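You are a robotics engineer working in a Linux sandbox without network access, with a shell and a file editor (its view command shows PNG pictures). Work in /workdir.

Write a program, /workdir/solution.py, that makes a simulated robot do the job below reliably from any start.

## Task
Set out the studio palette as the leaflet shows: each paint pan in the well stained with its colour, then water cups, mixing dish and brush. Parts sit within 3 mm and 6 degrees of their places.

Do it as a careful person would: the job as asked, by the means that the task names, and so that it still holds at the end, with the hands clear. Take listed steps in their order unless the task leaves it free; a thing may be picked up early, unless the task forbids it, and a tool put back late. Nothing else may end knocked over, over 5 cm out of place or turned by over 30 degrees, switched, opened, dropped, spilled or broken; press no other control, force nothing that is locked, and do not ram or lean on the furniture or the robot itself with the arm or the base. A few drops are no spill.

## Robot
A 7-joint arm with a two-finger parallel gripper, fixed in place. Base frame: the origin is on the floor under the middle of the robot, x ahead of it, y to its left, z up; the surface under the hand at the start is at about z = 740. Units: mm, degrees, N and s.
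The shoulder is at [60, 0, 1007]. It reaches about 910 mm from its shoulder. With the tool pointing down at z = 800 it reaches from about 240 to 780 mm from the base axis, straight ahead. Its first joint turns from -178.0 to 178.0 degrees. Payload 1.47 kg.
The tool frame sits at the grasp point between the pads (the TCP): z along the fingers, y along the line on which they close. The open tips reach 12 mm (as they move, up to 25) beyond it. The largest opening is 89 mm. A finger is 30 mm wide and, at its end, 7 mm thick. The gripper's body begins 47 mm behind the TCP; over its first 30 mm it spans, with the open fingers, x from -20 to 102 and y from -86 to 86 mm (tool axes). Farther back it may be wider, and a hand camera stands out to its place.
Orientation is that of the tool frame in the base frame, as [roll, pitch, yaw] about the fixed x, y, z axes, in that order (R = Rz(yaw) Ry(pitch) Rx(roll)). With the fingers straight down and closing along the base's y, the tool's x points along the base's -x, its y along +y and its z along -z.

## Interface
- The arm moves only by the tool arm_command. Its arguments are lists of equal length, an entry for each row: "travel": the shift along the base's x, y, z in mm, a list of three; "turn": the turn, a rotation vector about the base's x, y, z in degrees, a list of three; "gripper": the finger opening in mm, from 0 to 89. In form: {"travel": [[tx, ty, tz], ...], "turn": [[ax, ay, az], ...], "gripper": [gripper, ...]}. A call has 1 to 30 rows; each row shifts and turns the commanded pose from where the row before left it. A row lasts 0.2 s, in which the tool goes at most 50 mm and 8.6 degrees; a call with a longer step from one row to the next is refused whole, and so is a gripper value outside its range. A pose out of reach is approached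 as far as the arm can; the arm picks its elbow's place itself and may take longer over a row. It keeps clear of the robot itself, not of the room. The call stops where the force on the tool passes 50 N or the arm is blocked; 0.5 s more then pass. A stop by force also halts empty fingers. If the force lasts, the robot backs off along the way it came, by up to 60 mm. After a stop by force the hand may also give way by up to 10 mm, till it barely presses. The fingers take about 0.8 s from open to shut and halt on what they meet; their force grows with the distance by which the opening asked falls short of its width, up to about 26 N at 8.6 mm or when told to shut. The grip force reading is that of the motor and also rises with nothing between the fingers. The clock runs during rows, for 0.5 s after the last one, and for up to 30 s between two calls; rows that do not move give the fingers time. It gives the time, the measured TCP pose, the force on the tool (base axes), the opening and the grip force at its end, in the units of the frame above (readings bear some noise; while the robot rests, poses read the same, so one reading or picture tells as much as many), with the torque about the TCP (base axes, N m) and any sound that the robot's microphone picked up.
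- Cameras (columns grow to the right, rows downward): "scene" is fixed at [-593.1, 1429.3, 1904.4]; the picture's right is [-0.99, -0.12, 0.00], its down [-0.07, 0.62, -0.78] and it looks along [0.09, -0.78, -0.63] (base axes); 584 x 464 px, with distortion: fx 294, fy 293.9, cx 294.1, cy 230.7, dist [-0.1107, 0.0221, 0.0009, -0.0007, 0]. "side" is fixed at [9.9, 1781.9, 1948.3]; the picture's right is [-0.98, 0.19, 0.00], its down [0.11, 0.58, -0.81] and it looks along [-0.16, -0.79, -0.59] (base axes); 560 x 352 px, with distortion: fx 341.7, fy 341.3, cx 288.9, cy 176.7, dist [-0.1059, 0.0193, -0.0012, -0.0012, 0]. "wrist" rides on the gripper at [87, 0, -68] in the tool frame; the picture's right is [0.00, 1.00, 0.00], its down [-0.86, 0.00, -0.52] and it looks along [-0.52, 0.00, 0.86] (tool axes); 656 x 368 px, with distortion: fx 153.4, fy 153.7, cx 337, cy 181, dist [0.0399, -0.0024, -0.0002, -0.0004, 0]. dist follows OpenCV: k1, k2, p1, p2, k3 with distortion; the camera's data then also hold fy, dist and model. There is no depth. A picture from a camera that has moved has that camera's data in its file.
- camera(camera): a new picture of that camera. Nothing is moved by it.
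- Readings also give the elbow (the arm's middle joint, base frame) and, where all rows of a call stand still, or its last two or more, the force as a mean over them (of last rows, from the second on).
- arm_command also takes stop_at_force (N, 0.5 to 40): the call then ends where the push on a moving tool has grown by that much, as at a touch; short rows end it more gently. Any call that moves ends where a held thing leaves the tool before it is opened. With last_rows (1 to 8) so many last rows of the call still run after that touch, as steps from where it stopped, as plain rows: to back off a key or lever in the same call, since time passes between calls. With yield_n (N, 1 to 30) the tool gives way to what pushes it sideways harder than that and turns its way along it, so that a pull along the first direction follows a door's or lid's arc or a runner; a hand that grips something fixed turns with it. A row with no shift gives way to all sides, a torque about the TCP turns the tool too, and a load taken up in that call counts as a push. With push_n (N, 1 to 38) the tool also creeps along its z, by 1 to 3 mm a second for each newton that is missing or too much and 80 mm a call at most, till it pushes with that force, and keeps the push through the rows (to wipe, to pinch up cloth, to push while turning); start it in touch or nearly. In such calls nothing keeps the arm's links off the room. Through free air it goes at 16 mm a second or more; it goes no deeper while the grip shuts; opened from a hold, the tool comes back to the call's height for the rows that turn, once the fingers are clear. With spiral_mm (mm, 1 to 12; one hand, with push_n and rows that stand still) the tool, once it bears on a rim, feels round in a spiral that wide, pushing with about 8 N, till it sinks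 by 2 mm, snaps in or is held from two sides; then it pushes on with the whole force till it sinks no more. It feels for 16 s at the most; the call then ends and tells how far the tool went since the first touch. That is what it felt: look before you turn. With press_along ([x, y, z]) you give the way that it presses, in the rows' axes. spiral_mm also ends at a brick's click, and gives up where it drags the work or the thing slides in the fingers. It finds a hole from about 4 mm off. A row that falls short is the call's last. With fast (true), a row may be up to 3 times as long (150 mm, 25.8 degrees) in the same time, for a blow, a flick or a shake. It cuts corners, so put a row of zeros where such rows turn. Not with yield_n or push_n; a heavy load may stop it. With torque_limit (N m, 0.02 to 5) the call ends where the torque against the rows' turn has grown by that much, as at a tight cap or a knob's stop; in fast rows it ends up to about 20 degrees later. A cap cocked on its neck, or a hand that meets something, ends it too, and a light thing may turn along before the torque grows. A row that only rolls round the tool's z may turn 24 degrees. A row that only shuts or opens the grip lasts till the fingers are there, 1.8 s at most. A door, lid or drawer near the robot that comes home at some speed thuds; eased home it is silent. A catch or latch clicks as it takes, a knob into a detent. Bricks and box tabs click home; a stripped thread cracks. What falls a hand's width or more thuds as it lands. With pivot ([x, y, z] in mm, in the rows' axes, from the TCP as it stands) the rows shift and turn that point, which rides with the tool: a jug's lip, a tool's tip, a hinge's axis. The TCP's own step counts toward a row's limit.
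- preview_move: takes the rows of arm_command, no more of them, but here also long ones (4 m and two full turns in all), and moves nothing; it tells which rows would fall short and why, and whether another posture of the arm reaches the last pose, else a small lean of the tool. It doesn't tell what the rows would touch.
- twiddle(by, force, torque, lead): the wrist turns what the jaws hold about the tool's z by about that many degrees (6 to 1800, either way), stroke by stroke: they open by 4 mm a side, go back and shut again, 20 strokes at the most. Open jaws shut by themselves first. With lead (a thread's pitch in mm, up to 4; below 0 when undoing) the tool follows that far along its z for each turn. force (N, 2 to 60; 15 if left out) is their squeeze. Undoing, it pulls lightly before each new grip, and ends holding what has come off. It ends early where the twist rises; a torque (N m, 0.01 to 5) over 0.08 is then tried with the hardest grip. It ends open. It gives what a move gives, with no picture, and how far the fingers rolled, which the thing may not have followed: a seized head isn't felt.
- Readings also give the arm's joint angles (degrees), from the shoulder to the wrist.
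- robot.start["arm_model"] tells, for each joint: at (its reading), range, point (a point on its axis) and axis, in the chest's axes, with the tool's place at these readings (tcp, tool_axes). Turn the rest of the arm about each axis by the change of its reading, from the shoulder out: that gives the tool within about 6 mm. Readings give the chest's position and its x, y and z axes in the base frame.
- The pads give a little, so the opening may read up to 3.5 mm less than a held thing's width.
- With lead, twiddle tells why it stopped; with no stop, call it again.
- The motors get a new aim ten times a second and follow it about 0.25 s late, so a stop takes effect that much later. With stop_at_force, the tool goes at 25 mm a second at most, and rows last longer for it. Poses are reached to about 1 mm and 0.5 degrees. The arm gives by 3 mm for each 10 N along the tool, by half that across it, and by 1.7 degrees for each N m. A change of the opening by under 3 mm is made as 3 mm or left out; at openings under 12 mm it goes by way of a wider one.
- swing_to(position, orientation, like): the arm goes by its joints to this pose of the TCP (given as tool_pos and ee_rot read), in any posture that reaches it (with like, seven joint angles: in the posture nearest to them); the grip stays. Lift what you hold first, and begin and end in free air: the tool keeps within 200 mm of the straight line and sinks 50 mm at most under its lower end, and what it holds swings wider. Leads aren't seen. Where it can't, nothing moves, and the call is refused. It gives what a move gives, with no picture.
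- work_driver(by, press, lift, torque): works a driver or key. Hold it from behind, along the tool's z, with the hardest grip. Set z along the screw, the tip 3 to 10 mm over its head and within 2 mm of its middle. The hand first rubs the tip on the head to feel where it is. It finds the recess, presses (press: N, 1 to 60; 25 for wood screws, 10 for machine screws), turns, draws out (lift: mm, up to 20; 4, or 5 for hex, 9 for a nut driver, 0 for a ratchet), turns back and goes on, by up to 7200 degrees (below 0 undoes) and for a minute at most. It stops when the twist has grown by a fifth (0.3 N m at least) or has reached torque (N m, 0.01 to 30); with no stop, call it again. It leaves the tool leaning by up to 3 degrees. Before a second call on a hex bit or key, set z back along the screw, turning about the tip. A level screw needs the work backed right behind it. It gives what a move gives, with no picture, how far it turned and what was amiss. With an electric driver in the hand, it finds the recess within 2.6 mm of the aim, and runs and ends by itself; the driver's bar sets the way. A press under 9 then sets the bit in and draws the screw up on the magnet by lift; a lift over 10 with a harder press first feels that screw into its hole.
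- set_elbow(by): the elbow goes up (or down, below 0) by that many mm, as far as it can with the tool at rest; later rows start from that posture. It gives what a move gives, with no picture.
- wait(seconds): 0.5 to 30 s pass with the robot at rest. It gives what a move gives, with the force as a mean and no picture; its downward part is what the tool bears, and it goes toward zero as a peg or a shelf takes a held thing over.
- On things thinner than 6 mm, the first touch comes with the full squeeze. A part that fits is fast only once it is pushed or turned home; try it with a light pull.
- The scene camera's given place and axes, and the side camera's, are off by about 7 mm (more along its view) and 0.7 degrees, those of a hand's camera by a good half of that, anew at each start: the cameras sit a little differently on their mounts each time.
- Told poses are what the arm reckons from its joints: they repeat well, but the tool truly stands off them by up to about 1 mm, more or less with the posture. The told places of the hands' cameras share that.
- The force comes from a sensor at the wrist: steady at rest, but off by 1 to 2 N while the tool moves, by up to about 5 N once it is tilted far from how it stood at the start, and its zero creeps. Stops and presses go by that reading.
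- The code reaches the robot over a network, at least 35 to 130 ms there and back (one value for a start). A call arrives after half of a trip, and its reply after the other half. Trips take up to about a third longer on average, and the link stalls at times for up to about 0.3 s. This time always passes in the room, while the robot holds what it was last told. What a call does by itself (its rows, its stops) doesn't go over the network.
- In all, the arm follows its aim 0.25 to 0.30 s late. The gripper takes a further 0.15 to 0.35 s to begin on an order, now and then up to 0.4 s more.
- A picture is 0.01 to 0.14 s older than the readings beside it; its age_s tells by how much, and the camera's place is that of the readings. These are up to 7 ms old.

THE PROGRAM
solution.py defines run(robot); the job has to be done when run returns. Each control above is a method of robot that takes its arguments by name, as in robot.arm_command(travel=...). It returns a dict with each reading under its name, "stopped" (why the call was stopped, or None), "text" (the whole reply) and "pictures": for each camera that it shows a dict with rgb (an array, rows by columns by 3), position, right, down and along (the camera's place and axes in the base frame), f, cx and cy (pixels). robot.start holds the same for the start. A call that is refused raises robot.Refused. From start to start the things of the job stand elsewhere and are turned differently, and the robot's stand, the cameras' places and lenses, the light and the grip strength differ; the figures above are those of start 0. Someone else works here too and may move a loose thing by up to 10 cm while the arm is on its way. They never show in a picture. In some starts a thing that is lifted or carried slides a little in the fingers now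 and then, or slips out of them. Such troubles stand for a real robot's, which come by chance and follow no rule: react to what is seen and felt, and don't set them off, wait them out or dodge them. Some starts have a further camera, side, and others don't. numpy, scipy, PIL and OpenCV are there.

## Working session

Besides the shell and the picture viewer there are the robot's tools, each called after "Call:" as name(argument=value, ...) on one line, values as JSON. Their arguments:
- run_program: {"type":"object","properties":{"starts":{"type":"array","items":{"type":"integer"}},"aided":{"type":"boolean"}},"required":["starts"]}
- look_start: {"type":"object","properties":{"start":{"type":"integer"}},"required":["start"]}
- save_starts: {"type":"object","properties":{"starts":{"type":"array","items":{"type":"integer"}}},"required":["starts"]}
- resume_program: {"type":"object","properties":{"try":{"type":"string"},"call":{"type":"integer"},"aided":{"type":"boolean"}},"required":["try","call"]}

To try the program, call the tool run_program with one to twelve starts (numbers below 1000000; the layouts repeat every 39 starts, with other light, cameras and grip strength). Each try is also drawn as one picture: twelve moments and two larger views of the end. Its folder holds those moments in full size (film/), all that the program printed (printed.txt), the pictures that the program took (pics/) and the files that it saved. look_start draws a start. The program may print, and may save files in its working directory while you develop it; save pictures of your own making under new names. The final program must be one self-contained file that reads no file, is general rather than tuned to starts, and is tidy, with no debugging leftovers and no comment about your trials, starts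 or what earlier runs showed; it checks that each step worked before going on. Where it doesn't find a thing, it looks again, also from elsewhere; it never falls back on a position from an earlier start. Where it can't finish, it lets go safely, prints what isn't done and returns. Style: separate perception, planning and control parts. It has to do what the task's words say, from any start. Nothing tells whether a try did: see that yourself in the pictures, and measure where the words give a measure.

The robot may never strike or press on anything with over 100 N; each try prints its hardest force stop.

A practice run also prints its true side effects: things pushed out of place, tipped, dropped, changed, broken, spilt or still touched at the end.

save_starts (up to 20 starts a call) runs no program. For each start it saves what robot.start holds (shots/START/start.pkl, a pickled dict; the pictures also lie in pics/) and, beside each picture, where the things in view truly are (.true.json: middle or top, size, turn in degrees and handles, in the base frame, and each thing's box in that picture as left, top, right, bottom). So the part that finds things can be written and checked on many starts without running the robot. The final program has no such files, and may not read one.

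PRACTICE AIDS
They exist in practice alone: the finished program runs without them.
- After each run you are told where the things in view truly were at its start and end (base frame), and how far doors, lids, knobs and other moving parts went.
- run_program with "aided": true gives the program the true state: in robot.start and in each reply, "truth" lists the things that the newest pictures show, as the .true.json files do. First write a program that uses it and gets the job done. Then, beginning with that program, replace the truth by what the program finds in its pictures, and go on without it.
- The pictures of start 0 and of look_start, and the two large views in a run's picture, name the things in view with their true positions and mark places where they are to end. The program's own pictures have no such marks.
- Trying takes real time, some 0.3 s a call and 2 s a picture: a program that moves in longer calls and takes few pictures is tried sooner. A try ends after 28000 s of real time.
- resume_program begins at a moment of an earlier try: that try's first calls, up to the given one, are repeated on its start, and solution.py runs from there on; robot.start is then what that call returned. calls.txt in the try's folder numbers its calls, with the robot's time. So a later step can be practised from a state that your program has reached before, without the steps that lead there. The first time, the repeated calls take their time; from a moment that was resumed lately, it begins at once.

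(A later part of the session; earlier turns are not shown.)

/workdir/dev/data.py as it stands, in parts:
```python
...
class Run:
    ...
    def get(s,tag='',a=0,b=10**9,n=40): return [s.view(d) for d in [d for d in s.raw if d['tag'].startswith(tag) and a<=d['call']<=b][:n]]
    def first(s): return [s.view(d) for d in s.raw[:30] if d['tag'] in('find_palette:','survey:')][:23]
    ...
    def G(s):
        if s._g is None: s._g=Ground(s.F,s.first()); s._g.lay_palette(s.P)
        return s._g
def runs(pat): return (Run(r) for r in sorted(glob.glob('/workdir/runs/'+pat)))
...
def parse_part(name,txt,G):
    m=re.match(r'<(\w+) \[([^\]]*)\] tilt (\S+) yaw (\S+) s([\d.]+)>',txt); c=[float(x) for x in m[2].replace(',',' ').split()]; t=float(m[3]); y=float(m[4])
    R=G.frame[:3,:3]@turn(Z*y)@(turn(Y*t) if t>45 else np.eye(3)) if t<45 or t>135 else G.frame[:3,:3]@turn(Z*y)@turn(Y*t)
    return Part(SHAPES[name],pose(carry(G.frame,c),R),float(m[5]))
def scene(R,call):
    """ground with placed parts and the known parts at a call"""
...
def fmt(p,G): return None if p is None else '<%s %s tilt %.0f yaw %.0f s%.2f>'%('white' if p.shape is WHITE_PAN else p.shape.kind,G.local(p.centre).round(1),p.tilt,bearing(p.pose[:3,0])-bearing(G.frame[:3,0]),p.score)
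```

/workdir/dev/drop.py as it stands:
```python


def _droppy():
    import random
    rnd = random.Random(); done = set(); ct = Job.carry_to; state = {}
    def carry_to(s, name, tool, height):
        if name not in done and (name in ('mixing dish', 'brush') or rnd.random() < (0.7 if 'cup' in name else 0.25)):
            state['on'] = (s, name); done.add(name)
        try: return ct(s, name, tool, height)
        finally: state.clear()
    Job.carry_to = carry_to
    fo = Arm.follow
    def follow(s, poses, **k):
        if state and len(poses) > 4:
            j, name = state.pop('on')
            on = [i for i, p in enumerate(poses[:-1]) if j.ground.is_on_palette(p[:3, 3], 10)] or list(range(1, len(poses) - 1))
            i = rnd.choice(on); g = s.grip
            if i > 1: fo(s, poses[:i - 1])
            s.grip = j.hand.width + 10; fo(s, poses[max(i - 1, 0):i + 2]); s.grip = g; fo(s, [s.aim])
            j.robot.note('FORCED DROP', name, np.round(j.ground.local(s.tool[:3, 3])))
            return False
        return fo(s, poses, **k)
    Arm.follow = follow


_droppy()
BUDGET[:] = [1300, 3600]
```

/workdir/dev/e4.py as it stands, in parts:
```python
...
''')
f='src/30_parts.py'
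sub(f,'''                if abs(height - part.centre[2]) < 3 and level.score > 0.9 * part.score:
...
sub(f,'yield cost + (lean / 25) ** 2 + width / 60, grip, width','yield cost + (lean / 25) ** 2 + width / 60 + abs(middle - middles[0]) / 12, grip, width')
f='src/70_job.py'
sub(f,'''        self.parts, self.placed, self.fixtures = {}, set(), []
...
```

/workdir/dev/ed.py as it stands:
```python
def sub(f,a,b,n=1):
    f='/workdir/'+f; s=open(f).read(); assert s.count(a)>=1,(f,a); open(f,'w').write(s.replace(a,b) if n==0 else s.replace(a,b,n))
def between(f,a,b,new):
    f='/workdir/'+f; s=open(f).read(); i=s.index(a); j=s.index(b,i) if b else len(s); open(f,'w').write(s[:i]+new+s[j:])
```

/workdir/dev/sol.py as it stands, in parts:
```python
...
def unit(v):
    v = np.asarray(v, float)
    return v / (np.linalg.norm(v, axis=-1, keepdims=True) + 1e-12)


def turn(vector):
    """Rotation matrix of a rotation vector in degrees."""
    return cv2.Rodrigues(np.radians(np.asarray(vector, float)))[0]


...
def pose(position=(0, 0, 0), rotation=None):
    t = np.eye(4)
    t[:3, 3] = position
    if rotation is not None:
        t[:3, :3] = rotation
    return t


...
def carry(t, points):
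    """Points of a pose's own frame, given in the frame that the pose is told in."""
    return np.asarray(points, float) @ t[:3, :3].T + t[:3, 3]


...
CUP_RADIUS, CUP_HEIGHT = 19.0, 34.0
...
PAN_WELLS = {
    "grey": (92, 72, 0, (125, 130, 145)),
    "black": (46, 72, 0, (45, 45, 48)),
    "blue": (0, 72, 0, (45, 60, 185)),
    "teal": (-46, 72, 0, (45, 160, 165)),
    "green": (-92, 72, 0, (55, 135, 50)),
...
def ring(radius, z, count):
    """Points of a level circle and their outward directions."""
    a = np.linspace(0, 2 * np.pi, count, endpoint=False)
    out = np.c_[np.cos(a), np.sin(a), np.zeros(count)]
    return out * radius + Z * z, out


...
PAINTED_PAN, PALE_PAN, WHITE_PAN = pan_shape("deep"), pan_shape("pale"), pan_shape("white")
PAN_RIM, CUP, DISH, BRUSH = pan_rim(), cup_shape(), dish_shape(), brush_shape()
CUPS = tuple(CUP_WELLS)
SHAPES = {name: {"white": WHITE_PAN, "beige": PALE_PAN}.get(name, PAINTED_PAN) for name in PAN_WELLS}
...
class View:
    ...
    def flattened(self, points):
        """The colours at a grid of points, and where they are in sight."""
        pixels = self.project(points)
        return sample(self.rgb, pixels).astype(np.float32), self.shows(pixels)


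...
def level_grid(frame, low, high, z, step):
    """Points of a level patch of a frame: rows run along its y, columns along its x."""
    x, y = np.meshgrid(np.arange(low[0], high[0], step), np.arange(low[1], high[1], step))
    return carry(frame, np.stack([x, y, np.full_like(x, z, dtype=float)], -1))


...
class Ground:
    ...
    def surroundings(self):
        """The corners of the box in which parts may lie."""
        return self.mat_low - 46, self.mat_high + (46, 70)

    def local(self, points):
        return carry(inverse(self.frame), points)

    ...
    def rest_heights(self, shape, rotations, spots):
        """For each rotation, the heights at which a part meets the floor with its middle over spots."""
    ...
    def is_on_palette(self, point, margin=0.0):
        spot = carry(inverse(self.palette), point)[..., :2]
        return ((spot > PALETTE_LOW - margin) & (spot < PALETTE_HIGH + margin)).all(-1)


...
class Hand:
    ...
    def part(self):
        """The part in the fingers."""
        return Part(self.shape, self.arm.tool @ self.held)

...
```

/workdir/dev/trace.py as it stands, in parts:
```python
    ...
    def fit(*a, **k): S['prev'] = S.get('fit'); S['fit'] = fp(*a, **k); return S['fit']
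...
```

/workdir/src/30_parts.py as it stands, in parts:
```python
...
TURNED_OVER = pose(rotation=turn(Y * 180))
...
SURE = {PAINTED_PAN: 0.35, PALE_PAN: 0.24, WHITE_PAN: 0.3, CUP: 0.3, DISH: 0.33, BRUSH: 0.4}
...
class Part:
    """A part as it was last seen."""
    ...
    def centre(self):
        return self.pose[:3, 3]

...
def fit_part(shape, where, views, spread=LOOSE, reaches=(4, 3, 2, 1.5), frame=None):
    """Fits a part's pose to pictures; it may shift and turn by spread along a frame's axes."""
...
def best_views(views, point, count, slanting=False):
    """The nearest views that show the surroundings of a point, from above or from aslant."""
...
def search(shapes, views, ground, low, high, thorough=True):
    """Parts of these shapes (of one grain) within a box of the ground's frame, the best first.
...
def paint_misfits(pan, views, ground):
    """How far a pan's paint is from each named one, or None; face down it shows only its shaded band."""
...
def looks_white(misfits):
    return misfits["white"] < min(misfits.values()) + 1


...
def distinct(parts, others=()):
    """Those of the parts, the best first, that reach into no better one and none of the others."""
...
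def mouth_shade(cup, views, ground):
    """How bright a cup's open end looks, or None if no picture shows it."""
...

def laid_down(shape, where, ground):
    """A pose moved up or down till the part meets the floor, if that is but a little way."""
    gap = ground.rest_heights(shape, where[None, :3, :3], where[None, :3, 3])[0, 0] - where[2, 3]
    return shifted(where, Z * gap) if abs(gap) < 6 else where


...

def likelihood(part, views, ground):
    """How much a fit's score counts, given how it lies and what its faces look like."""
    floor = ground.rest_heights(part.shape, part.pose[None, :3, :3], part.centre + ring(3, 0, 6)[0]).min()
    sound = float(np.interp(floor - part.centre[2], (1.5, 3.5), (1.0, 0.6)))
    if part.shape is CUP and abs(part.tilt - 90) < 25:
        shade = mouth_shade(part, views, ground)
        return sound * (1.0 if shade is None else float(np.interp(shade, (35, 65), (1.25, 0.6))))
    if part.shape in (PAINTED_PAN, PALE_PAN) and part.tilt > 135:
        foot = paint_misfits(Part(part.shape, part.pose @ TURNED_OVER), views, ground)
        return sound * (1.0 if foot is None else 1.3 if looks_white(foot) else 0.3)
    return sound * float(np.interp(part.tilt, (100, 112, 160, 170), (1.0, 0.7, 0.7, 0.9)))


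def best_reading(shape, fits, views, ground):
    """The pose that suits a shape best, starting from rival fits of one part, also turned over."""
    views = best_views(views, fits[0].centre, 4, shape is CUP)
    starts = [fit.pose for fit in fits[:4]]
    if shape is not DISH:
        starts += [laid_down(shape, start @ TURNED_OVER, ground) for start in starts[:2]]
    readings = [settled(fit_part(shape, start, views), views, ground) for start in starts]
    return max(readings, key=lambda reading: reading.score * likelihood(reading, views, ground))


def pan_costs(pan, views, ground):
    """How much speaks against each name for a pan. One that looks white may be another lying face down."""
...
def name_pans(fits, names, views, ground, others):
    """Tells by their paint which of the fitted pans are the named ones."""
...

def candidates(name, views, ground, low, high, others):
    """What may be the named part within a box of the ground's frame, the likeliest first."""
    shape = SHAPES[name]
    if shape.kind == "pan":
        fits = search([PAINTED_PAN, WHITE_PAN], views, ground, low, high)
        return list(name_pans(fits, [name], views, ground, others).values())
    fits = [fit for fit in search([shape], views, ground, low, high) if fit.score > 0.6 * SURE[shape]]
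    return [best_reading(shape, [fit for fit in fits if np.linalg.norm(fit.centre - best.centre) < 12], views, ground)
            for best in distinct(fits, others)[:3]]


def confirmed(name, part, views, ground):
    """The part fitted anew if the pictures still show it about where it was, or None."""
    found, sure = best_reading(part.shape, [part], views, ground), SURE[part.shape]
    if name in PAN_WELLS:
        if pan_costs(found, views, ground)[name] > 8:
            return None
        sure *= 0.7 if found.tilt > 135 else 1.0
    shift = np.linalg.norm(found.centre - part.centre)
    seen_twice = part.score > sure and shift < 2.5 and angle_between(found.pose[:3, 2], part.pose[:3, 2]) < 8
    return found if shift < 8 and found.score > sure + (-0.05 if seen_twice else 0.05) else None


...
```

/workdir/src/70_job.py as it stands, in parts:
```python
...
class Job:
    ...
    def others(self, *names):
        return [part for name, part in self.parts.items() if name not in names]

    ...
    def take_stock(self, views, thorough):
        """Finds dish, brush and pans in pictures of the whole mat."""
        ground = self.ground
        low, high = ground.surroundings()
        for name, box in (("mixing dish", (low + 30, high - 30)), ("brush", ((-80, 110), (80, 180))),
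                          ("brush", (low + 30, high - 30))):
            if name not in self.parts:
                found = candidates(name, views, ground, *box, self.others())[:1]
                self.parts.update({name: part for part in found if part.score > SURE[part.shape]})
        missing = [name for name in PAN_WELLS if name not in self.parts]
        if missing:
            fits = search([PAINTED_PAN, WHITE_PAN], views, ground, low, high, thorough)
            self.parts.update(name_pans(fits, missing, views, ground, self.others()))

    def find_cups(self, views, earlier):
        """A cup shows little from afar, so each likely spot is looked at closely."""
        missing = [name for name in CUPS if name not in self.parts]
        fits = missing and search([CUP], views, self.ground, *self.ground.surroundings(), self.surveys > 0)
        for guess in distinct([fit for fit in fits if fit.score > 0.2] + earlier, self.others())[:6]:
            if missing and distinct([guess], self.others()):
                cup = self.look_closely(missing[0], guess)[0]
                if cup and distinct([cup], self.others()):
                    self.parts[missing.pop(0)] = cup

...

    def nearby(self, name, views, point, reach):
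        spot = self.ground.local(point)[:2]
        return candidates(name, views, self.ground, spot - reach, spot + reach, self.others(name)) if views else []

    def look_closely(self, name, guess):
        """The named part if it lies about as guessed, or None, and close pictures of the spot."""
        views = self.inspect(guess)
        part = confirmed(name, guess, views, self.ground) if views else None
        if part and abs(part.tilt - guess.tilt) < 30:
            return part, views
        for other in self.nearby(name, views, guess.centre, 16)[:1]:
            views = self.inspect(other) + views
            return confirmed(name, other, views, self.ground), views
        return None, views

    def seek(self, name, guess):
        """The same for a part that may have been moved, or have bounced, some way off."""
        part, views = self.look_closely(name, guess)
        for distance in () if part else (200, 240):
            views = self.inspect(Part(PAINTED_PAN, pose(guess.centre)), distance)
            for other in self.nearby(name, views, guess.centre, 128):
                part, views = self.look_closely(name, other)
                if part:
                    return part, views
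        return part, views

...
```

```bash
cd /workdir/dev; export OMP_NUM_THREADS=1; cat > e.py <<'E'
from ed import *
f='src/30_parts.py'
sub(f,'def laid_down(','''def steeliness(cup, views, ground):
    """From 0.3 to 1: how much the wall of a cup on the palette looks like steel, not like paint or palette."""
    if not ground.is_on_palette(cup.centre, 10):
        return 1.0
    wall = np.vstack([ring(CUP_RADIUS, z, 24)[0] for z in (-11, -4, 4, 11)])
    points, out = carry(cup.pose, wall), unit(wall * (1, 1, 0)) @ cup.pose[:3, :3].T
    around = level_grid(pose(cup.centre * (1, 1, 0)), (-70, -70), (71, 71), ground.palette[2, 3], 7)
    steel = []
    for view in best_views(views, cup.centre, 4, True):
        colours, seen = view.flattened(around)
        white = colours[seen & ground.is_on_palette(around, -3)].mean(-1)
        white = np.percentile(white, 65) if len(white) > 30 else np.inf
        colours, seen = view.flattened(points[None])
        colours = colours[seen & ((unit(view.eye - points) * out).sum(1) > 0.25)] / ground.cast
        steel += list((colours.mean(1) < 0.8 * white) & (np.ptp(colours, axis=1) < 12 + 0.25 * colours.max(1)))
    return float(np.interp(np.mean(steel), (0.4, 0.7), (0.3, 1.0))) if len(steel) > 10 else 0.7


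def laid_down(''')
between(f,'def likelihood','def best_reading','''def merit(part, views, ground):
    """A fit's score, weighed by how the part lies and what its faces look like."""
    floor = ground.rest_heights(part.shape, part.pose[None, :3, :3], part.centre + ring(3, 0, 6)[0]).min()
    score = part.score * np.interp(floor - part.centre[2], (1.5, 3.5), (1.0, 0.6))
    if part.shape is CUP:
        score *= steeliness(part, views, ground)
        shade = mouth_shade(part, views, ground) if abs(part.tilt - 90) < 25 else None
        if shade is not None:
            return score * np.interp(shade, (35, 65), (1.25, 0.6))
    if part.shape in (PAINTED_PAN, PALE_PAN) and part.tilt > 135:
        foot = paint_misfits(Part(part.shape, part.pose @ TURNED_OVER), views, ground)
        return score * (1.0 if foot is None else 1.3 if looks_white(foot) else 0.3)
    return score * np.interp(part.tilt, (100, 112, 160, 170), (1.0, 0.7, 0.7, 0.9))


''')
sub(f,'key=lambda reading: reading.score * likelihood(reading, views, ground))','key=lambda reading: merit(reading, views, ground))')
between(f,'def candidates','def confirmed','''def candidates(name, views, ground, low, high, others, count=1, thorough=True):
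    """What may be the named part within a box of the ground's frame, the likeliest first."""
    shape = SHAPES[name]
    if shape.kind == "pan":
        fits = search([PAINTED_PAN, WHITE_PAN], views, ground, low, high, thorough)
        return list(name_pans(fits, [name], views, ground, others).values())
    fits = [fit for fit in search([shape], views, ground, low, high, thorough) if fit.score > 0.6 * SURE[shape]]
    fits.sort(key=lambda fit: -merit(fit, views, ground))
    return [best_reading(shape, [fit for fit in fits if np.linalg.norm(fit.centre - best.centre) < 12], views, ground)
            for best in distinct(fits, others)[:count]]


''')
sub(f,'''    if name in PAN_WELLS:
        if pan_costs(found, views, ground)[name] > 8:
            return None
        sure *= 0.7 if found.tilt > 135 else 1.0
''','''    if name in PAN_WELLS and pan_costs(found, views, ground)[name] > 8:
        return None
    if name in CUPS:
        sure /= steeliness(found, views, ground)
    elif found.tilt > 135:
        sure *= 0.7
''')
f='src/70_job.py'
sub(f,'''found = candidates(name, views, ground, *box, self.others())[:1]''','''found = candidates(name, views, ground, *box, self.others())''')
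between(f,'''        fits = missing and search([CUP]''','''            if missing and distinct''','''        guesses = missing and candidates(CUPS[0], views, self.ground, *self.ground.surroundings(), self.others(),
                                         6, self.surveys > 0)
        for guess in distinct(earlier + guesses):
''')
between(f,'    def nearby(self','    def look_closely','''    def nearby(self, name, views, point, reach, count=1):
        spot = self.ground.local(point)[:2]
        return views and candidates(name, views, self.ground, spot - reach, spot + reach, self.others(name), count)

''')
sub(f,'guess.centre, 16)[:1]:','guess.centre, 16):')
sub(f,'self.nearby(name, views, guess.centre, 128):','self.nearby(name, views, guess.centre, 128, 3):')
E
python3 e.py; ./build.sh log.py trace.py drop.py; grep -n "guesses" ../src/*.py; cat > t9.py <<'E'
from data import *
import sys
# regression: every close look that led to a pick must still confirm about the same pose
bad=0;n=0
for R in runs(sys.argv[1]):
    txt=open(R.dir+'/log.txt').read()
    for m in re.finditer(r'> seek \[([a-z ]+) (<.*?>) \d+\] #(\d+).*\n((?:  #.*\n|    off.*\n)*)<+ confirmed (<.*?>) ', txt):
        name=m[1]; a=int(m[3]); b=int(re.findall(r'#(\d+)',m[4])[-1]); G,parts,placed=scene(R,a)
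        vs=R.get('seek',a,b,3); old=parse_part(name,m[5],G)
        if 3<old.tilt<87 or old.tilt>93 or name=='brush' or (name in CUPS and old.tilt>3): 
            S=SHAPES[name]; ts=[turn(Z*y)@turn(Y*old.tilt) for y in range(0,360,30)]; t=float(re.search(r'tilt (\S+)',m[5])[1])
            c=search([S],vs,G,G.local(old.centre)[:2]-8,G.local(old.centre)[:2]+8); c=[f for f in c if abs(f.tilt-t)<10]
            if not c: continue
            old=c[0]
        elif old.tilt>80:
            old=max([fit_part(old.shape,pose(old.centre,r),vs) for r in [old.pose[:3,:3]]+[turn(Z*y)@turn(Y*90) for y in range(0,360,15)]],key=lambda p:p.score)
        new=confirmed(name,old,vs,G); n+=1
        if not new or np.linalg.norm(new.centre-old.centre)>1.5 or abs(new.tilt-old.tilt)>8:
            bad+=1; b=best_reading(old.shape,[old],vs,G); print(R.name,a,name,m[5],fmt(new,G),fmt(b,G),name in PAN_WELLS and '%.1f'%pan_costs(b,vs,G)[name])
print(bad,n)
E
(timeout 560 python3 t9.py '014*' > o1.txt 2>&1 &  timeout 560 python3 t9.py '015*' > o2.txt 2>&1; wait); cat o1.txt o2.txt | cut -c1-220
```

```text
../src/30_parts.py:192:def guesses(shape, patches, spot, ground, rests):
../src/30_parts.py:230:            rough += [part for shape in shapes for part in guesses(shape, patches, spot, ground, 5 if thorough else 3)]
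../src/70_job.py:146:        guesses = missing and candidates(CUPS[0], views, self.ground, *self.ground.surroundings(), self.others(),
../src/70_job.py:148:        for guess in distinct(earlier + guesses):
014_start16 312 first cup <cup [354.6, 136.1, 4.0] tilt 0 yaw 45 s0.47> <cup [356.3 141.8   4. ] tilt 0 yaw 45 s0.47> <cup [356.3 141.8   4. ] tilt 0 yaw 45 s0.47> False
014_start16 327 grey <pan [328.3, -131.1, -5.0] tilt 0 yaw 179 s0.54> None <pan [ 329.2 -132.2   -5. ] tilt 0 yaw 179 s0.28> 1.3
014_start16 349 black <pan [-231.5, -65.8, -2.5] tilt 2 yaw 155 s0.61> None <pan [-233.5  -66.4   -5. ] tilt 0 yaw 155 s0.31> 0.1
014_start16 378 blue <pan [353.4, -59.8, -5.0] tilt 0 yaw 90 s0.65> None <pan [354.7 -61.3  -5. ] tilt 0 yaw 90 s0.26> 1.7
014_start16 400 teal <pan [250.8, -73.9, -3.5] tilt 1 yaw 137 s0.58> <pan [251.8 -68.7  -5. ] tilt 0 yaw 137 s0.49> <pan [251.8 -68.7  -5. ] tilt 0 yaw 137 s0.49> 1.0
014_start16 428 green <pan [363.1, 47.1, -5.0] tilt 0 yaw 138 s0.60> None <pan [362.   49.9  -5. ] tilt 0 yaw 138 s0.38> 1.4
014_start16 450 white <pan [270.1, 112.3, -2.9] tilt 1 yaw 195 s0.59> <white [271.5 117.4  -5. ] tilt 0 yaw 195 s0.47> <white [271.5 117.4  -5. ] tilt 0 yaw 195 s0.47> 1.1
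014_start16 473 white <pan [-122.8, 16.8, 1.0] tilt 0 yaw -90 s0.44> None <white [-121.4   18.5    1. ] tilt 0 yaw -90 s0.15> 0.3
014_start16 479 beige <pan [-305.2, -48.0, -5.0] tilt 0 yaw 103 s0.41> <pan [-304.   -40.8   -5. ] tilt 0 yaw 103 s0.41> <pan [-304.   -40.8   -5. ] tilt 0 yaw 103 s0.41> 1.1
014_start16 501 purple <pan [63.6, -177.5, -5.0] tilt 0 yaw 39 s0.64> None <pan [  60.8 -176.1   -1. ] tilt 19 yaw 33 s0.19> 1.9
014_start16 523 brown <pan [-182.5, -164.0, -3.3] tilt 1 yaw 62 s0.63> None <pan [-185.  -164.5   -5. ] tilt 0 yaw 63 s0.25> 1.1
014_start16 780 yellow <pan [-280.2, -99.9, -5.0] tilt 0 yaw 129 s0.49> <pan [-279.4  -98.3   -5. ] tilt 0 yaw 129 s0.49> <pan [-279.4  -98.3   -5. ] tilt 0 yaw 129 s0.49> 0.2
014_start16 825 orange <pan [187.4, 91.7, -2.1] tilt 2 yaw 95 s0.55> None <pan [187.3  90.8  -5. ] tilt 0 yaw 98 s0.36> 1.4
014_start16 847 red <pan [140.1, 168.3, -5.0] tilt 0 yaw 59 s0.58> <pan [141.5 168.9  -5. ] tilt 0 yaw 59 s0.58> <pan [141.5 168.9  -5. ] tilt 0 yaw 59 s0.58> 1.8
014_start16 869 pink <pan [-380.4, -154.9, -7.9] tilt 26 yaw 90 s0.56> <pan [-379.7 -153.1   -7.9] tilt 26 yaw 90 s0.56> <pan [-379.7 -153.1   -7.9] tilt 26 yaw 90 s0.56> 0.7
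014_start2 495 pink <pan [-168.1, -188.1, -8.0] tilt 25 yaw 197 s0.59> None <pan [-167.8 -187.4  -11.8] tilt 4 yaw 195 s0.34> 1.0
014_start22 207 green <pan [385.5, -17.1, -8.8] tilt 19 yaw 136 s0.63> <pan [385.5 -17.1  -8.8] tilt 19 yaw 136 s0.63> <pan [385.5 -17.1  -8.8] tilt 19 yaw 136 s0.63> 1.6
014_start22 298 beige <pan [-377.5, 24.7, -8.0] tilt 25 yaw 146 s0.52> <pan [-377.5   24.7   -8. ] tilt 25 yaw 147 s0.52> <pan [-377.5   24.7   -8. ] tilt 25 yaw 147 s0.52> 0.7
014_start22 323 purple <pan [-244.7, -29.6, -3.4] tilt 2 yaw 172 s0.68> <pan [-244.7  -30.2   -5. ] tilt 0 yaw 171 s0.59> <pan [-244.7  -30.2   -5. ] tilt 0 yaw 171 s0.59> 1.2
014_start22 448 red <pan [370.0, -192.6, -10.7] tilt 29 yaw 97 s0.67> <pan [ 369.8 -193.3  -11.6] tilt 15 yaw 97 s0.41> <pan [ 369.8 -193.3  -11.6] tilt 15 yaw 97 s0.41> 1.8
014_start22 617 second cup <cup [63.3, -23.3, 9.5] tilt 1 yaw -0 s0.42> None <cup [ 63.5 -23.4  10. ] tilt 0 yaw 0 s0.42> False
014_start3 88 second cup <cup [383.5, 102.9, -0.6] tilt 29 yaw 49 s0.52> <cup [385.7 103.2  -2.2] tilt 14 yaw 50 s0.37> <cup [385.7 103.2  -2.2] tilt 14 yaw 50 s0.37> False
014_start3 97 grey <pan [382.1, -62.4, -9.0] tilt 24 yaw 206 s0.60> <pan [382.2 -62.6  -9.5] tilt 24 yaw 205 s0.57> <pan [382.2 -62.6  -9.5] tilt 24 yaw 205 s0.57> 0.6
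014_start3 122 black <pan [-209.7, -84.4, -3.1] tilt 1 yaw 66 s0.69> <pan [-209.7  -85.5   -5. ] tilt 0 yaw 66 s0.53> <pan [-209.7  -85.5   -5. ] tilt 0 yaw 66 s0.53> 0.2
014_start3 211 white <pan [204.9, 20.8, -3.6] tilt 0 yaw 188 s0.63> <white [204.3  20.2  -5. ] tilt 0 yaw 189 s0.54> <white [204.3  20.2  -5. ] tilt 0 yaw 189 s0.54> 1.1
014_start3 321 gold <pan [354.1, 14.4, -3.4] tilt 0 yaw 55 s0.69> <pan [354.   13.8  -5. ] tilt 0 yaw 55 s0.62> <pan [354.   13.8  -5. ] tilt 0 yaw 55 s0.62> 1.8
014_start3 447 red <pan [236.5, 168.3, -3.3] tilt 1 yaw 63 s0.67> <pan [235.8 168.   -5. ] tilt 0 yaw 62 s0.58> <pan [235.8 168.   -5. ] tilt 0 yaw 62 s0.58> 1.6
014_start3 526 second cup <cup [383.7, 102.7, -0.7] tilt 28 yaw 49 s0.52> <cup [383.9 102.8  -1.1] tilt 27 yaw 53 s0.50> <cup [383.9 102.8  -1.1] tilt 27 yaw 53 s0.50> False
014_start37 72 first cup <cup [199.6, 184.3, -2.4] tilt 24 yaw 42 s0.48> <cup [198.6 186.4  -4.7] tilt 13 yaw 42 s0.42> <cup [198.6 186.4  -4.7] tilt 13 yaw 42 s0.42> False
014_start37 257 beige <pan [-384.0, 1.4, -9.5] tilt 18 yaw 215 s0.54> <pan [-384.     1.4   -9.5] tilt 18 yaw 215 s0.54> <pan [-384.     1.4   -9.5] tilt 18 yaw 215 s0.54> 0.9
014_start37 551 pink <pan [-378.1, -157.1, -8.1] tilt 26 yaw 67 s0.58> <pan [-378.1 -157.1   -8.1] tilt 26 yaw 67 s0.60> <pan [-378.1 -157.1   -8.1] tilt 26 yaw 67 s0.60> 0.8
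014_start37 594 first cup <cup [198.9, 184.6, -2.2] tilt 23 yaw 42 s0.47> <cup [198.5 184.7  -3.5] tilt 21 yaw 41 s0.55> <cup [198.5 184.7  -3.5] tilt 21 yaw 41 s0.55> False
014_start6 251 teal <pan [386.2, -8.3, -9.2] tilt 18 yaw 119 s0.65> <pan [386.2  -8.3  -9.2] tilt 18 yaw 120 s0.65> <pan [386.2  -8.3  -9.2] tilt 18 yaw 120 s0.65> 1.0
014_start6 636 second cup <cup [412.8, 99.6, -3.5] tilt 92 yaw -119 s0.51> <cup [412.2  99.6  -5. ] tilt 90 yaw -91 s0.38> <cup [412.2  99.6  -5. ] tilt 90 yaw -91 s0.38> False
014_start8 226 white <pan [222.6, 181.5, -8.4] tilt 21 yaw 57 s0.68> <white [222.6 181.6  -8.5] tilt 20 yaw 57 s0.68> <white [222.6 181.6  -8.5] tilt 20 yaw 57 s0.68> 0.7
014_start8 577 gold <pan [-46.2, -71.6, 2.8] tilt 1 yaw 0 s0.53> <pan [-45.9 -72.7   1. ] tilt 0 yaw -0 s0.47> <pan [-45.9 -72.7   1. ] tilt 0 yaw -0 s0.47> 1.7
014_start8 617 gold <pan [-45.8, -71.8, 2.7] tilt 1 yaw 0 s0.54> <pan [-45.6 -72.8   1. ] tilt 0 yaw 0 s0.47> <pan [-45.6 -72.8   1. ] tilt 0 yaw 0 s0.47> 1.7
014_start9 137 blue <pan [268.5, 83.5, -2.7] tilt 1 yaw 98 s0.72> <pan [267.5  82.9  -5. ] tilt 0 yaw 98 s0.56> <pan [267.5  82.9  -5. ] tilt 0 yaw 98 s0.56> 1.1
014_start9 473 second cup <cup [407.2, 111.6, -5.0] tilt 90 yaw 87 s0.43> <cup [407.3 111.8  -5. ] tilt 90 yaw -94 s0.39> <cup [407.3 111.8  -5. ] tilt 90 yaw -94 s0.39> False
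014_start9 504 pink <pan [-379.2, -146.6, -7.2] tilt 24 yaw 65 s0.58> <pan [-379.2 -146.7   -7.2] tilt 24 yaw 65 s0.58> <pan [-379.2 -146.7   -7.2] tilt 24 yaw 65 s0.58> 0.7
40 207
015_start10 87 grey <pan [381.2, 37.8, -8.6] tilt 23 yaw 77 s0.52> <pan [383.2  34.2 -14.7] tilt 16 yaw 81 s0.47> <pan [383.2  34.2 -14.7] tilt 16 yaw 81 s0.47> 0.4
015_start10 245 beige <pan [-390.2, 38.5, -9.2] tilt 14 yaw 54 s0.55> <pan [-390.3   38.5   -9.2] tilt 13 yaw 54 s0.55> <pan [-390.3   38.5   -9.2] tilt 13 yaw 54 s0.55> 0.6
015_start10 416 red <pan [176.9, 176.5, -6.4] tilt 29 yaw 163 s0.63> <pan [177.  176.5  -6.4] tilt 28 yaw 163 s0.63> <pan [177.  176.5  -6.4] tilt 28 yaw 163 s0.63> 1.1
015_start10 775 second cup <cup [117.0, 27.6, 26.0] tilt 0 yaw 45 s0.44> None <cup [117.   27.6  26. ] tilt 0 yaw 45 s0.44> False
015_start10 859 mixing dish <dish [-183.9, 37.4, 13.9] tilt 13 yaw 180 s0.64> <dish [-183.9   37.5   13.4] tilt 14 yaw 180 s0.62> <dish [-183.9   37.5   13.4] tilt 14 yaw 180 s0.62> False
015_start10 868 mixing dish <dish [-183.9, 37.2, 14.2] tilt 13 yaw 180 s0.64> <dish [-184.    37.2   14.3] tilt 13 yaw 180 s0.67> <dish [-184.    37.2   14.3] tilt 13 yaw 180 s0.67> False
015_start10 877 mixing dish <dish [-184.1, 37.5, 14.3] tilt 13 yaw 181 s0.63> <dish [-183.8   37.5   13.8] tilt 13 yaw 180 s0.61> <dish [-183.8   37.5   13.8] tilt 13 yaw 180 s0.61> False
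015_start10 886 mixing dish <dish [-184.0, 37.3, 14.1] tilt 13 yaw 180 s0.65> <dish [-184.2   37.3   14.3] tilt 13 yaw 180 s0.67> <dish [-184.2   37.3   14.3] tilt 13 yaw 180 s0.67> False
015_start10 895 mixing dish <dish [-183.9, 37.6, 14.2] tilt 13 yaw 181 s0.64> <dish [-183.7   37.5   13.6] tilt 13 yaw 180 s0.62> <dish [-183.7   37.5   13.6] tilt 13 yaw 180 s0.62> False
015_start10 904 mixing dish <dish [-184.0, 37.5, 13.9] tilt 13 yaw 180 s0.64> <dish [-184.1   37.5   14.2] tilt 13 yaw 180 s0.67> <dish [-184.1   37.5   14.2] tilt 13 yaw 180 s0.67> False
015_start10 913 mixing dish <dish [-184.0, 37.4, 13.9] tilt 13 yaw 180 s0.65> <dish [-183.8   37.4   13.6] tilt 13 yaw 180 s0.62> <dish [-183.8   37.4   13.6] tilt 13 yaw 180 s0.62> False
015_start10 922 mixing dish <dish [-184.0, 37.4, 14.0] tilt 13 yaw 180 s0.64> <dish [-184.1   37.3   14.1] tilt 13 yaw 180 s0.67> <dish [-184.1   37.3   14.1] tilt 13 yaw 180 s0.67> False
015_start10 943 mixing dish <dish [-184.0, 37.4, 14.2] tilt 13 yaw 180 s0.64> <dish [-184.    37.4   14.2] tilt 13 yaw 180 s0.64> <dish [-184.    37.4   14.2] tilt 13 yaw 180 s0.64> False
015_start10 952 mixing dish <dish [-184.0, 37.3, 13.9] tilt 13 yaw 180 s0.65> <dish [-184.    37.4   14.3] tilt 13 yaw 180 s0.68> <dish [-184.    37.4   14.3] tilt 13 yaw 180 s0.68> False
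015_start10 961 mixing dish <dish [-184.1, 37.4, 14.1] tilt 13 yaw 180 s0.65> <dish [-183.9   37.4   13.7] tilt 13 yaw 180 s0.62> <dish [-183.9   37.4   13.7] tilt 13 yaw 180 s0.62> False
015_start10 970 mixing dish <dish [-184.1, 37.4, 14.3] tilt 13 yaw 180 s0.65> <dish [-184.2   37.3   14.5] tilt 13 yaw 180 s0.67> <dish [-184.2   37.3   14.5] tilt 13 yaw 180 s0.67> False
015_start10 979 mixing dish <dish [-184.0, 37.4, 14.2] tilt 13 yaw 180 s0.65> <dish [-183.9   37.5   13.9] tilt 13 yaw 180 s0.63> <dish [-183.9   37.5   13.9] tilt 13 yaw 180 s0.63> False
015_start10 988 mixing dish <dish [-184.1, 37.3, 14.3] tilt 13 yaw 180 s0.64> <dish [-184.2   37.3   14.3] tilt 13 yaw 180 s0.67> <dish [-184.2   37.3   14.3] tilt 13 yaw 180 s0.67> False
015_start10 997 mixing dish <dish [-184.0, 37.5, 14.2] tilt 13 yaw 180 s0.64> <dish [-183.9   37.5   14. ] tilt 13 yaw 180 s0.62> <dish [-183.9   37.5   14. ] tilt 13 yaw 180 s0.62> False
015_start10 1006 mixing dish <dish [-183.9, 37.4, 14.4] tilt 13 yaw 180 s0.64> <dish [-184.1   37.5   14.6] tilt 13 yaw 180 s0.67> <dish [-184.1   37.5   14.6] tilt 13 yaw 180 s0.67> False
015_start10 1015 mixing dish <dish [-184.0, 37.4, 14.3] tilt 13 yaw 180 s0.63> <dish [-183.7   37.5   13.7] tilt 13 yaw 180 s0.61> <dish [-183.7   37.5   13.7] tilt 13 yaw 180 s0.61> False
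015_start10 1024 mixing dish <dish [-184.1, 37.4, 14.2] tilt 13 yaw 180 s0.64> <dish [-184.2   37.2   14.3] tilt 13 yaw 180 s0.67> <dish [-184.2   37.2   14.3] tilt 13 yaw 180 s0.67> False
015_start11 72 first cup <cup [314.1, 151.3, 4.0] tilt 0 yaw 45 s0.30> None <cup [314.1 151.3   4. ] tilt 0 yaw 45 s0.30> False
015_start11 276 teal <pan [387.3, -116.3, -9.9] tilt 17 yaw 126 s0.63> <pan [ 387.3 -116.4   -9.9] tilt 17 yaw 126 s0.63> <pan [ 387.3 -116.4   -9.9] tilt 17 yaw 126 s0.63> 1.1
015_start11 750 pink <pan [-45.7, -193.1, -8.8] tilt 22 yaw 188 s0.60> <pan [ -45.7 -193.1   -8.8] tilt 22 yaw 188 s0.60> <pan [ -45.7 -193.1   -8.8] tilt 22 yaw 188 s0.60> 1.2
015_start12 1062 red <pan [119.5, -188.4, -7.5] tilt 25 yaw 149 s0.70> None <pan [ 120.  -190.7  -10.9] tilt 7 yaw 143 s0.32> 1.5
015_start12 1197 white <pan [-121.5, 20.5, 3.2] tilt 10 yaw 90 s0.53> <white [-121.5   20.5    3.3] tilt 10 yaw 90 s0.53> <white [-121.5   20.5    3.3] tilt 10 yaw 90 s0.53> 0.7
015_start13 325 yellow <pan [-380.5, -52.4, -8.8] tilt 22 yaw 118 s0.64> <pan [-380.6  -53.7   -8.8] tilt 22 yaw 119 s0.64> <pan [-380.6  -53.7   -8.8] tilt 22 yaw 119 s0.64> 1.2
015_start14 259 teal <pan [390.2, -43.5, -10.5] tilt 19 yaw 102 s0.72> <pan [389.9 -43.5 -10.5] tilt 18 yaw 102 s0.72> <pan [389.9 -43.5 -10.5] tilt 18 yaw 102 s0.72> 1.7
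015_start14 413 yellow <pan [-382.1, -70.1, -9.9] tilt 24 yaw 96 s0.63> <pan [-381.4  -70.   -12.3] tilt 3 yaw 95 s0.38> <pan [-381.4  -70.   -12.3] tilt 3 yaw 95 s0.38> 0.8
015_start14 799 second cup <cup [138.4, 136.1, 6.0] tilt 90 yaw 4 s0.33> <cup [138.5 136.1   5.9] tilt 90 yaw 4 s0.43> <cup [138.5 136.1   5.9] tilt 90 yaw 4 s0.43> False
015_start14 830 second cup <cup [138.2, 136.1, 6.0] tilt 90 yaw 4 s0.33> <cup [138.1 136.1   6. ] tilt 90 yaw 184 s0.33> <cup [138.1 136.1   6. ] tilt 90 yaw 184 s0.33> False
015_start16 360 white <pan [-121.9, 23.5, -0.9] tilt 7 yaw 91 s0.37> <white [-123.1   23.8    1. ] tilt 0 yaw 92 s0.27> <white [-123.1   23.8    1. ] tilt 0 yaw 92 s0.27> 0.7
015_start16 366 white <pan [-121.4, 24.7, -0.3] tilt 12 yaw 92 s0.31> None <white [-120.4   23.    -3.5] tilt 8 yaw 92 s0.33> 0.7
015_start16 375 white <pan [-121.8, 23.7, -2.4] tilt 9 yaw 90 s0.32> None <white [-122.4   23.9   -1.4] tilt 10 yaw 90 s0.34> 0.6
015_start16 384 white <pan [-120.7, 23.9, -2.0] tilt 10 yaw 92 s0.32> None <white [-122.8   23.7    1. ] tilt 0 yaw 91 s0.24> 0.8
015_start16 393 white <pan [-120.3, 24.1, -1.6] tilt 12 yaw 93 s0.31> None <white [-121.4   24.1   -0.4] tilt 10 yaw 90 s0.33> 0.7
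015_start16 740 red <pan [123.8, 124.9, -1.5] tilt 0 yaw 54 s0.40> <pan [122.7 124.   -5. ] tilt 0 yaw 53 s0.59> <pan [122.7 124.   -5. ] tilt 0 yaw 53 s0.59> 1.7
015_start16 781 pink <pan [-380.5, -160.1, -8.8] tilt 26 yaw 90 s0.56> None <pan [-380.  -160.9  -12.1] tilt 4 yaw 86 s0.29> 0.7
015_start16 960 white <pan [-122.5, -157.3, -7.7] tilt 9 yaw 81 s0.58> <white [-122.6 -156.6   -5. ] tilt 180 yaw -99 s0.48> <white [-122.6 -156.6   -5. ] tilt 180 yaw -99 s0.48> 3.7
015_start5 219 grey <pan [381.9, 34.1, -8.7] tilt 23 yaw 138 s0.58> <pan [381.9  34.1  -8.7] tilt 23 yaw 137 s0.60> <pan [381.9  34.1  -8.7] tilt 23 yaw 137 s0.60> 0.4
015_start5 346 blue <pan [74.3, 25.7, 6.5] tilt 15 yaw 101 s0.56> <pan [74.1 25.4  6. ] tilt 14 yaw 101 s0.53> <pan [74.1 25.4  6. ] tilt 14 yaw 101 s0.53> 1.0
015_start5 355 blue <pan [74.6, 25.3, 6.1] tilt 15 yaw 101 s0.54> <pan [74.3 25.8  6.8] tilt 16 yaw 102 s0.56> <pan [74.3 25.8  6.8] tilt 16 yaw 102 s0.56> 1.4
015_start5 364 blue <pan [74.3, 25.4, 6.6] tilt 14 yaw 101 s0.57> <pan [74.3 25.3  6.3] tilt 14 yaw 101 s0.55> <pan [74.3 25.3  6.3] tilt 14 yaw 101 s0.55> 1.0
015_start5 373 blue <pan [74.5, 25.4, 6.2] tilt 15 yaw 101 s0.54> <pan [74.2 26.   7. ] tilt 15 yaw 102 s0.57> <pan [74.2 26.   7. ] tilt 15 yaw 102 s0.57> 1.4
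015_start5 382 blue <pan [74.3, 25.6, 6.7] tilt 14 yaw 101 s0.56> <pan [74.2 25.4  6.4] tilt 14 yaw 101 s0.53> <pan [74.2 25.4  6.4] tilt 14 yaw 101 s0.53> 1.0
015_start5 391 blue <pan [74.3, 25.5, 6.5] tilt 14 yaw 101 s0.55> <pan [74.  25.9  7.3] tilt 15 yaw 102 s0.58> <pan [74.  25.9  7.3] tilt 15 yaw 102 s0.58> 1.2
015_start5 400 blue <pan [74.2, 25.3, 6.3] tilt 14 yaw 101 s0.55> <pan [74.  25.5  6. ] tilt 14 yaw 101 s0.53> <pan [74.  25.5  6. ] tilt 14 yaw 101 s0.53> 1.1
015_start5 409 blue <pan [74.5, 25.6, 6.4] tilt 15 yaw 101 s0.55> <pan [74.5 25.8  8. ] tilt 0 yaw 100 s0.41> <pan [74.5 25.8  8. ] tilt 0 yaw 100 s0.41> 1.3
015_start5 582 blue <pan [75.0, 26.1, 6.3] tilt 16 yaw 97 s0.59> <pan [75.2 25.9  6.1] tilt 17 yaw 97 s0.59> <pan [75.2 25.9  6.1] tilt 17 yaw 97 s0.59> 0.6
015_start5 597 blue <pan [75.1, 26.2, 6.8] tilt 15 yaw 97 s0.59> <pan [74.9 26.   6.2] tilt 15 yaw 97 s0.59> <pan [74.9 26.   6.2] tilt 15 yaw 97 s0.59> 0.6
015_start5 612 blue <pan [75.0, 25.9, 6.4] tilt 15 yaw 97 s0.59> <pan [75.4 25.8  6.3] tilt 16 yaw 97 s0.59> <pan [75.4 25.8  6.3] tilt 16 yaw 97 s0.59> 0.6
015_start5 627 blue <pan [75.2, 26.1, 6.2] tilt 16 yaw 97 s0.58> <pan [75.3 25.9  6.4] tilt 16 yaw 97 s0.58> <pan [75.3 25.9  6.4] tilt 16 yaw 97 s0.58> 0.6
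015_start5 642 blue <pan [75.0, 26.0, 6.6] tilt 16 yaw 97 s0.58> <pan [75.2 26.   6.6] tilt 16 yaw 97 s0.59> <pan [75.2 26.   6.6] tilt 16 yaw 97 s0.59> 0.5
015_start5 657 blue <pan [75.0, 26.1, 6.3] tilt 16 yaw 97 s0.59> <pan [75.2 26.1  6.1] tilt 17 yaw 97 s0.58> <pan [75.2 26.1  6.1] tilt 17 yaw 97 s0.58> 0.5
015_start5 672 blue <pan [75.1, 26.0, 6.0] tilt 16 yaw 97 s0.57> <pan [75.3 25.9  5.9] tilt 16 yaw 97 s0.58> <pan [75.3 25.9  5.9] tilt 16 yaw 97 s0.58> 0.6
015_start5 687 blue <pan [75.1, 26.1, 6.5] tilt 16 yaw 97 s0.59> <pan [75.3 26.   6.3] tilt 17 yaw 97 s0.58> <pan [75.3 26.   6.3] tilt 17 yaw 97 s0.58> 0.5
015_start5 702 blue <pan [75.2, 26.0, 6.2] tilt 16 yaw 97 s0.58> <pan [75.5 26.   6.3] tilt 16 yaw 97 s0.57> <pan [75.5 26.   6.3] tilt 16 yaw 97 s0.57> 0.6
015_start5 711 blue <pan [75.0, 25.9, 6.3] tilt 16 yaw 98 s0.59> <pan [74.8 26.4  6.9] tilt 17 yaw 99 s0.58> <pan [74.8 26.4  6.9] tilt 17 yaw 99 s0.58> 1.5
015_start5 929 blue <pan [74.6, 25.9, 6.4] tilt 16 yaw 97 s0.60> <pan [75.1 25.9  6.5] tilt 17 yaw 97 s0.57> <pan [75.1 25.9  6.5] tilt 17 yaw 97 s0.57> 0.6
015_start5 950 blue <pan [74.7, 25.9, 6.2] tilt 15 yaw 97 s0.60> <pan [74.6 26.5  6.7] tilt 16 yaw 98 s0.59> <pan [74.6 26.5  6.7] tilt 16 yaw 98 s0.59> 1.4
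015_start5 971 blue <pan [74.7, 25.9, 6.8] tilt 15 yaw 97 s0.59> <pan [75.  25.8  6.3] tilt 16 yaw 97 s0.58> <pan [75.  25.8  6.3] tilt 16 yaw 97 s0.58> 0.7
015_start5 992 blue <pan [74.8, 26.1, 6.3] tilt 15 yaw 97 s0.59> <pan [74.8 26.4  6.9] tilt 16 yaw 98 s0.58> <pan [74.8 26.4  6.9] tilt 16 yaw 98 s0.58> 1.5
015_start5 1013 blue <pan [74.7, 25.9, 6.2] tilt 15 yaw 97 s0.59> <pan [74.9 25.9  6.1] tilt 16 yaw 97 s0.56> <pan [74.9 25.9  6.1] tilt 16 yaw 97 s0.56> 0.7
015_start5 1034 blue <pan [74.6, 26.0, 6.4] tilt 15 yaw 97 s0.60> <pan [74.6 26.3  6.7] tilt 16 yaw 98 s0.59> <pan [74.6 26.3  6.7] tilt 16 yaw 98 s0.59> 1.5
015_start5 1055 blue <pan [74.5, 26.0, 6.6] tilt 15 yaw 97 s0.59> <pan [75.1 26.   6.6] tilt 16 yaw 97 s0.57> <pan [75.1 26.   6.6] tilt 16 yaw 97 s0.57> 0.7
015_start5 1076 blue <pan [74.8, 25.9, 6.4] tilt 15 yaw 97 s0.58> <pan [74.7 26.5  6.8] tilt 16 yaw 98 s0.58> <pan [74.7 26.5  6.8] tilt 16 yaw 98 s0.58> 1.4
015_start5 1097 blue <pan [74.9, 25.8, 5.8] tilt 16 yaw 97 s0.58> <pan [75.3 25.7  6. ] tilt 16 yaw 97 s0.57> <pan [75.3 25.7  6. ] tilt 16 yaw 97 s0.57> 0.7
015_start5 1118 blue <pan [74.9, 25.8, 6.2] tilt 16 yaw 97 s0.58> <pan [74.8 26.4  6.5] tilt 16 yaw 98 s0.57> <pan [74.8 26.4  6.5] tilt 16 yaw 98 s0.57> 1.5
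015_start5 1139 blue <pan [74.6, 26.0, 6.3] tilt 15 yaw 97 s0.59> <pan [74.8 26.   6.4] tilt 15 yaw 97 s0.59> <pan [74.8 26.   6.4] tilt 15 yaw 97 s0.59> 0.7
015_start5 1154 blue <pan [74.7, 25.8, 6.4] tilt 15 yaw 97 s0.59> <pan [74.8 25.9  6.3] tilt 16 yaw 97 s0.57> <pan [74.8 25.9  6.3] tilt 16 yaw 97 s0.57> 0.6
015_start5 1169 blue <pan [74.8, 25.8, 6.5] tilt 15 yaw 97 s0.59> <pan [75.  25.9  6.3] tilt 16 yaw 97 s0.58> <pan [75.  25.9  6.3] tilt 16 yaw 97 s0.58> 0.7
015_start5 1184 blue <pan [75.0, 26.0, 6.3] tilt 16 yaw 97 s0.58> <pan [75.1 25.9  6.2] tilt 16 yaw 97 s0.58> <pan [75.1 25.9  6.2] tilt 16 yaw 97 s0.58> 0.6
015_start5 1199 blue <pan [74.8, 25.7, 6.5] tilt 15 yaw 97 s0.59> <pan [75.  25.8  6.2] tilt 16 yaw 97 s0.57> <pan [75.  25.8  6.2] tilt 16 yaw 97 s0.57> 0.7
015_start5 1214 blue <pan [74.7, 25.9, 6.1] tilt 15 yaw 97 s0.59> <pan [75.  25.9  6.2] tilt 16 yaw 97 s0.58> <pan [75.  25.9  6.2] tilt 16 yaw 97 s0.58> 0.6
015_start5 1229 blue <pan [74.6, 26.0, 6.3] tilt 15 yaw 97 s0.60> <pan [75.  26.1  6.5] tilt 16 yaw 97 s0.57> <pan [75.  26.1  6.5] tilt 16 yaw 97 s0.57> 0.6
015_start5 1244 blue <pan [74.8, 26.0, 6.7] tilt 15 yaw 97 s0.59> <pan [75.4 25.9  6.5] tilt 17 yaw 97 s0.56> <pan [75.4 25.9  6.5] tilt 17 yaw 97 s0.56> 0.6
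015_start5 1259 blue <pan [74.8, 25.8, 6.7] tilt 16 yaw 97 s0.58> <pan [75.  25.7  6.2] tilt 17 yaw 97 s0.55> <pan [75.  25.7  6.2] tilt 17 yaw 97 s0.55> 0.6
015_start5 1274 blue <pan [74.8, 25.9, 6.2] tilt 15 yaw 97 s0.59> <pan [75.1 25.9  5.9] tilt 16 yaw 97 s0.56> <pan [75.1 25.9  5.9] tilt 16 yaw 97 s0.56> 0.5
015_start5 1283 blue <pan [74.7, 25.8, 6.0] tilt 15 yaw 97 s0.59> <pan [74.5 26.3  6.6] tilt 15 yaw 98 s0.61> <pan [74.5 26.3  6.6] tilt 15 yaw 98 s0.61> 1.6
015_start7 188 blue <pan [387.1, 23.5, -8.9] tilt 17 yaw 111 s0.65> <pan [387.1  23.8  -8.9] tilt 17 yaw 111 s0.65> <pan [387.1  23.8  -8.9] tilt 17 yaw 111 s0.65> 0.9
015_start7 412 red <pan [355.9, -186.8, -8.0] tilt 26 yaw 185 s0.59> None <pan [ 356.3 -187.7   -5. ] tilt 0 yaw 192 s0.30> 1.6
015_start7 1076 second cup <cup [120.7, 55.8, 22.6] tilt 20 yaw 44 s0.30> None <cup [121.3  56.   21.7] tilt 17 yaw 45 s0.29> False
015_start7 1085 second cup <cup [120.5, 55.0, 21.6] tilt 20 yaw 44 s0.32> None <cup [121.1  55.9  21.7] tilt 17 yaw 45 s0.27> False
015_start7 1239 mixing dish <dish [-171.0, 23.6, 17.1] tilt 13 yaw 223 s0.66> <dish [-171.1   23.6   17. ] tilt 13 yaw 223 s0.66> <dish [-171.1   23.6   17. ] tilt 13 yaw 223 s0.66> False
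015_start7 1248 mixing dish <dish [-170.8, 23.7, 17.0] tilt 13 yaw 223 s0.65> <dish [-170.9   23.7   16.9] tilt 14 yaw 223 s0.65> <dish [-170.9   23.7   16.9] tilt 14 yaw 223 s0.65> False
015_start7 1257 mixing dish <dish [-171.2, 23.5, 17.3] tilt 14 yaw 223 s0.66> <dish [-171.2   23.6   16.8] tilt 13 yaw 223 s0.66> <dish [-171.2   23.6   16.8] tilt 13 yaw 223 s0.66> False
015_start7 1266 mixing dish <dish [-171.1, 23.8, 17.1] tilt 14 yaw 223 s0.65> <dish [-170.8   23.6   17. ] tilt 14 yaw 223 s0.66> <dish [-170.8   23.6   17. ] tilt 14 yaw 223 s0.66> False
015_start7 1275 mixing dish <dish [-171.1, 23.6, 17.1] tilt 14 yaw 223 s0.66> <dish [-171.2   23.6   16.9] tilt 13 yaw 223 s0.66> <dish [-171.2   23.6   16.9] tilt 13 yaw 223 s0.66> False
015_start7 1284 mixing dish <dish [-171.0, 23.6, 17.2] tilt 14 yaw 223 s0.66> <dish [-170.9   23.7   17. ] tilt 14 yaw 223 s0.66> <dish [-170.9   23.7   17. ] tilt 14 yaw 223 s0.66> False
90 389
```

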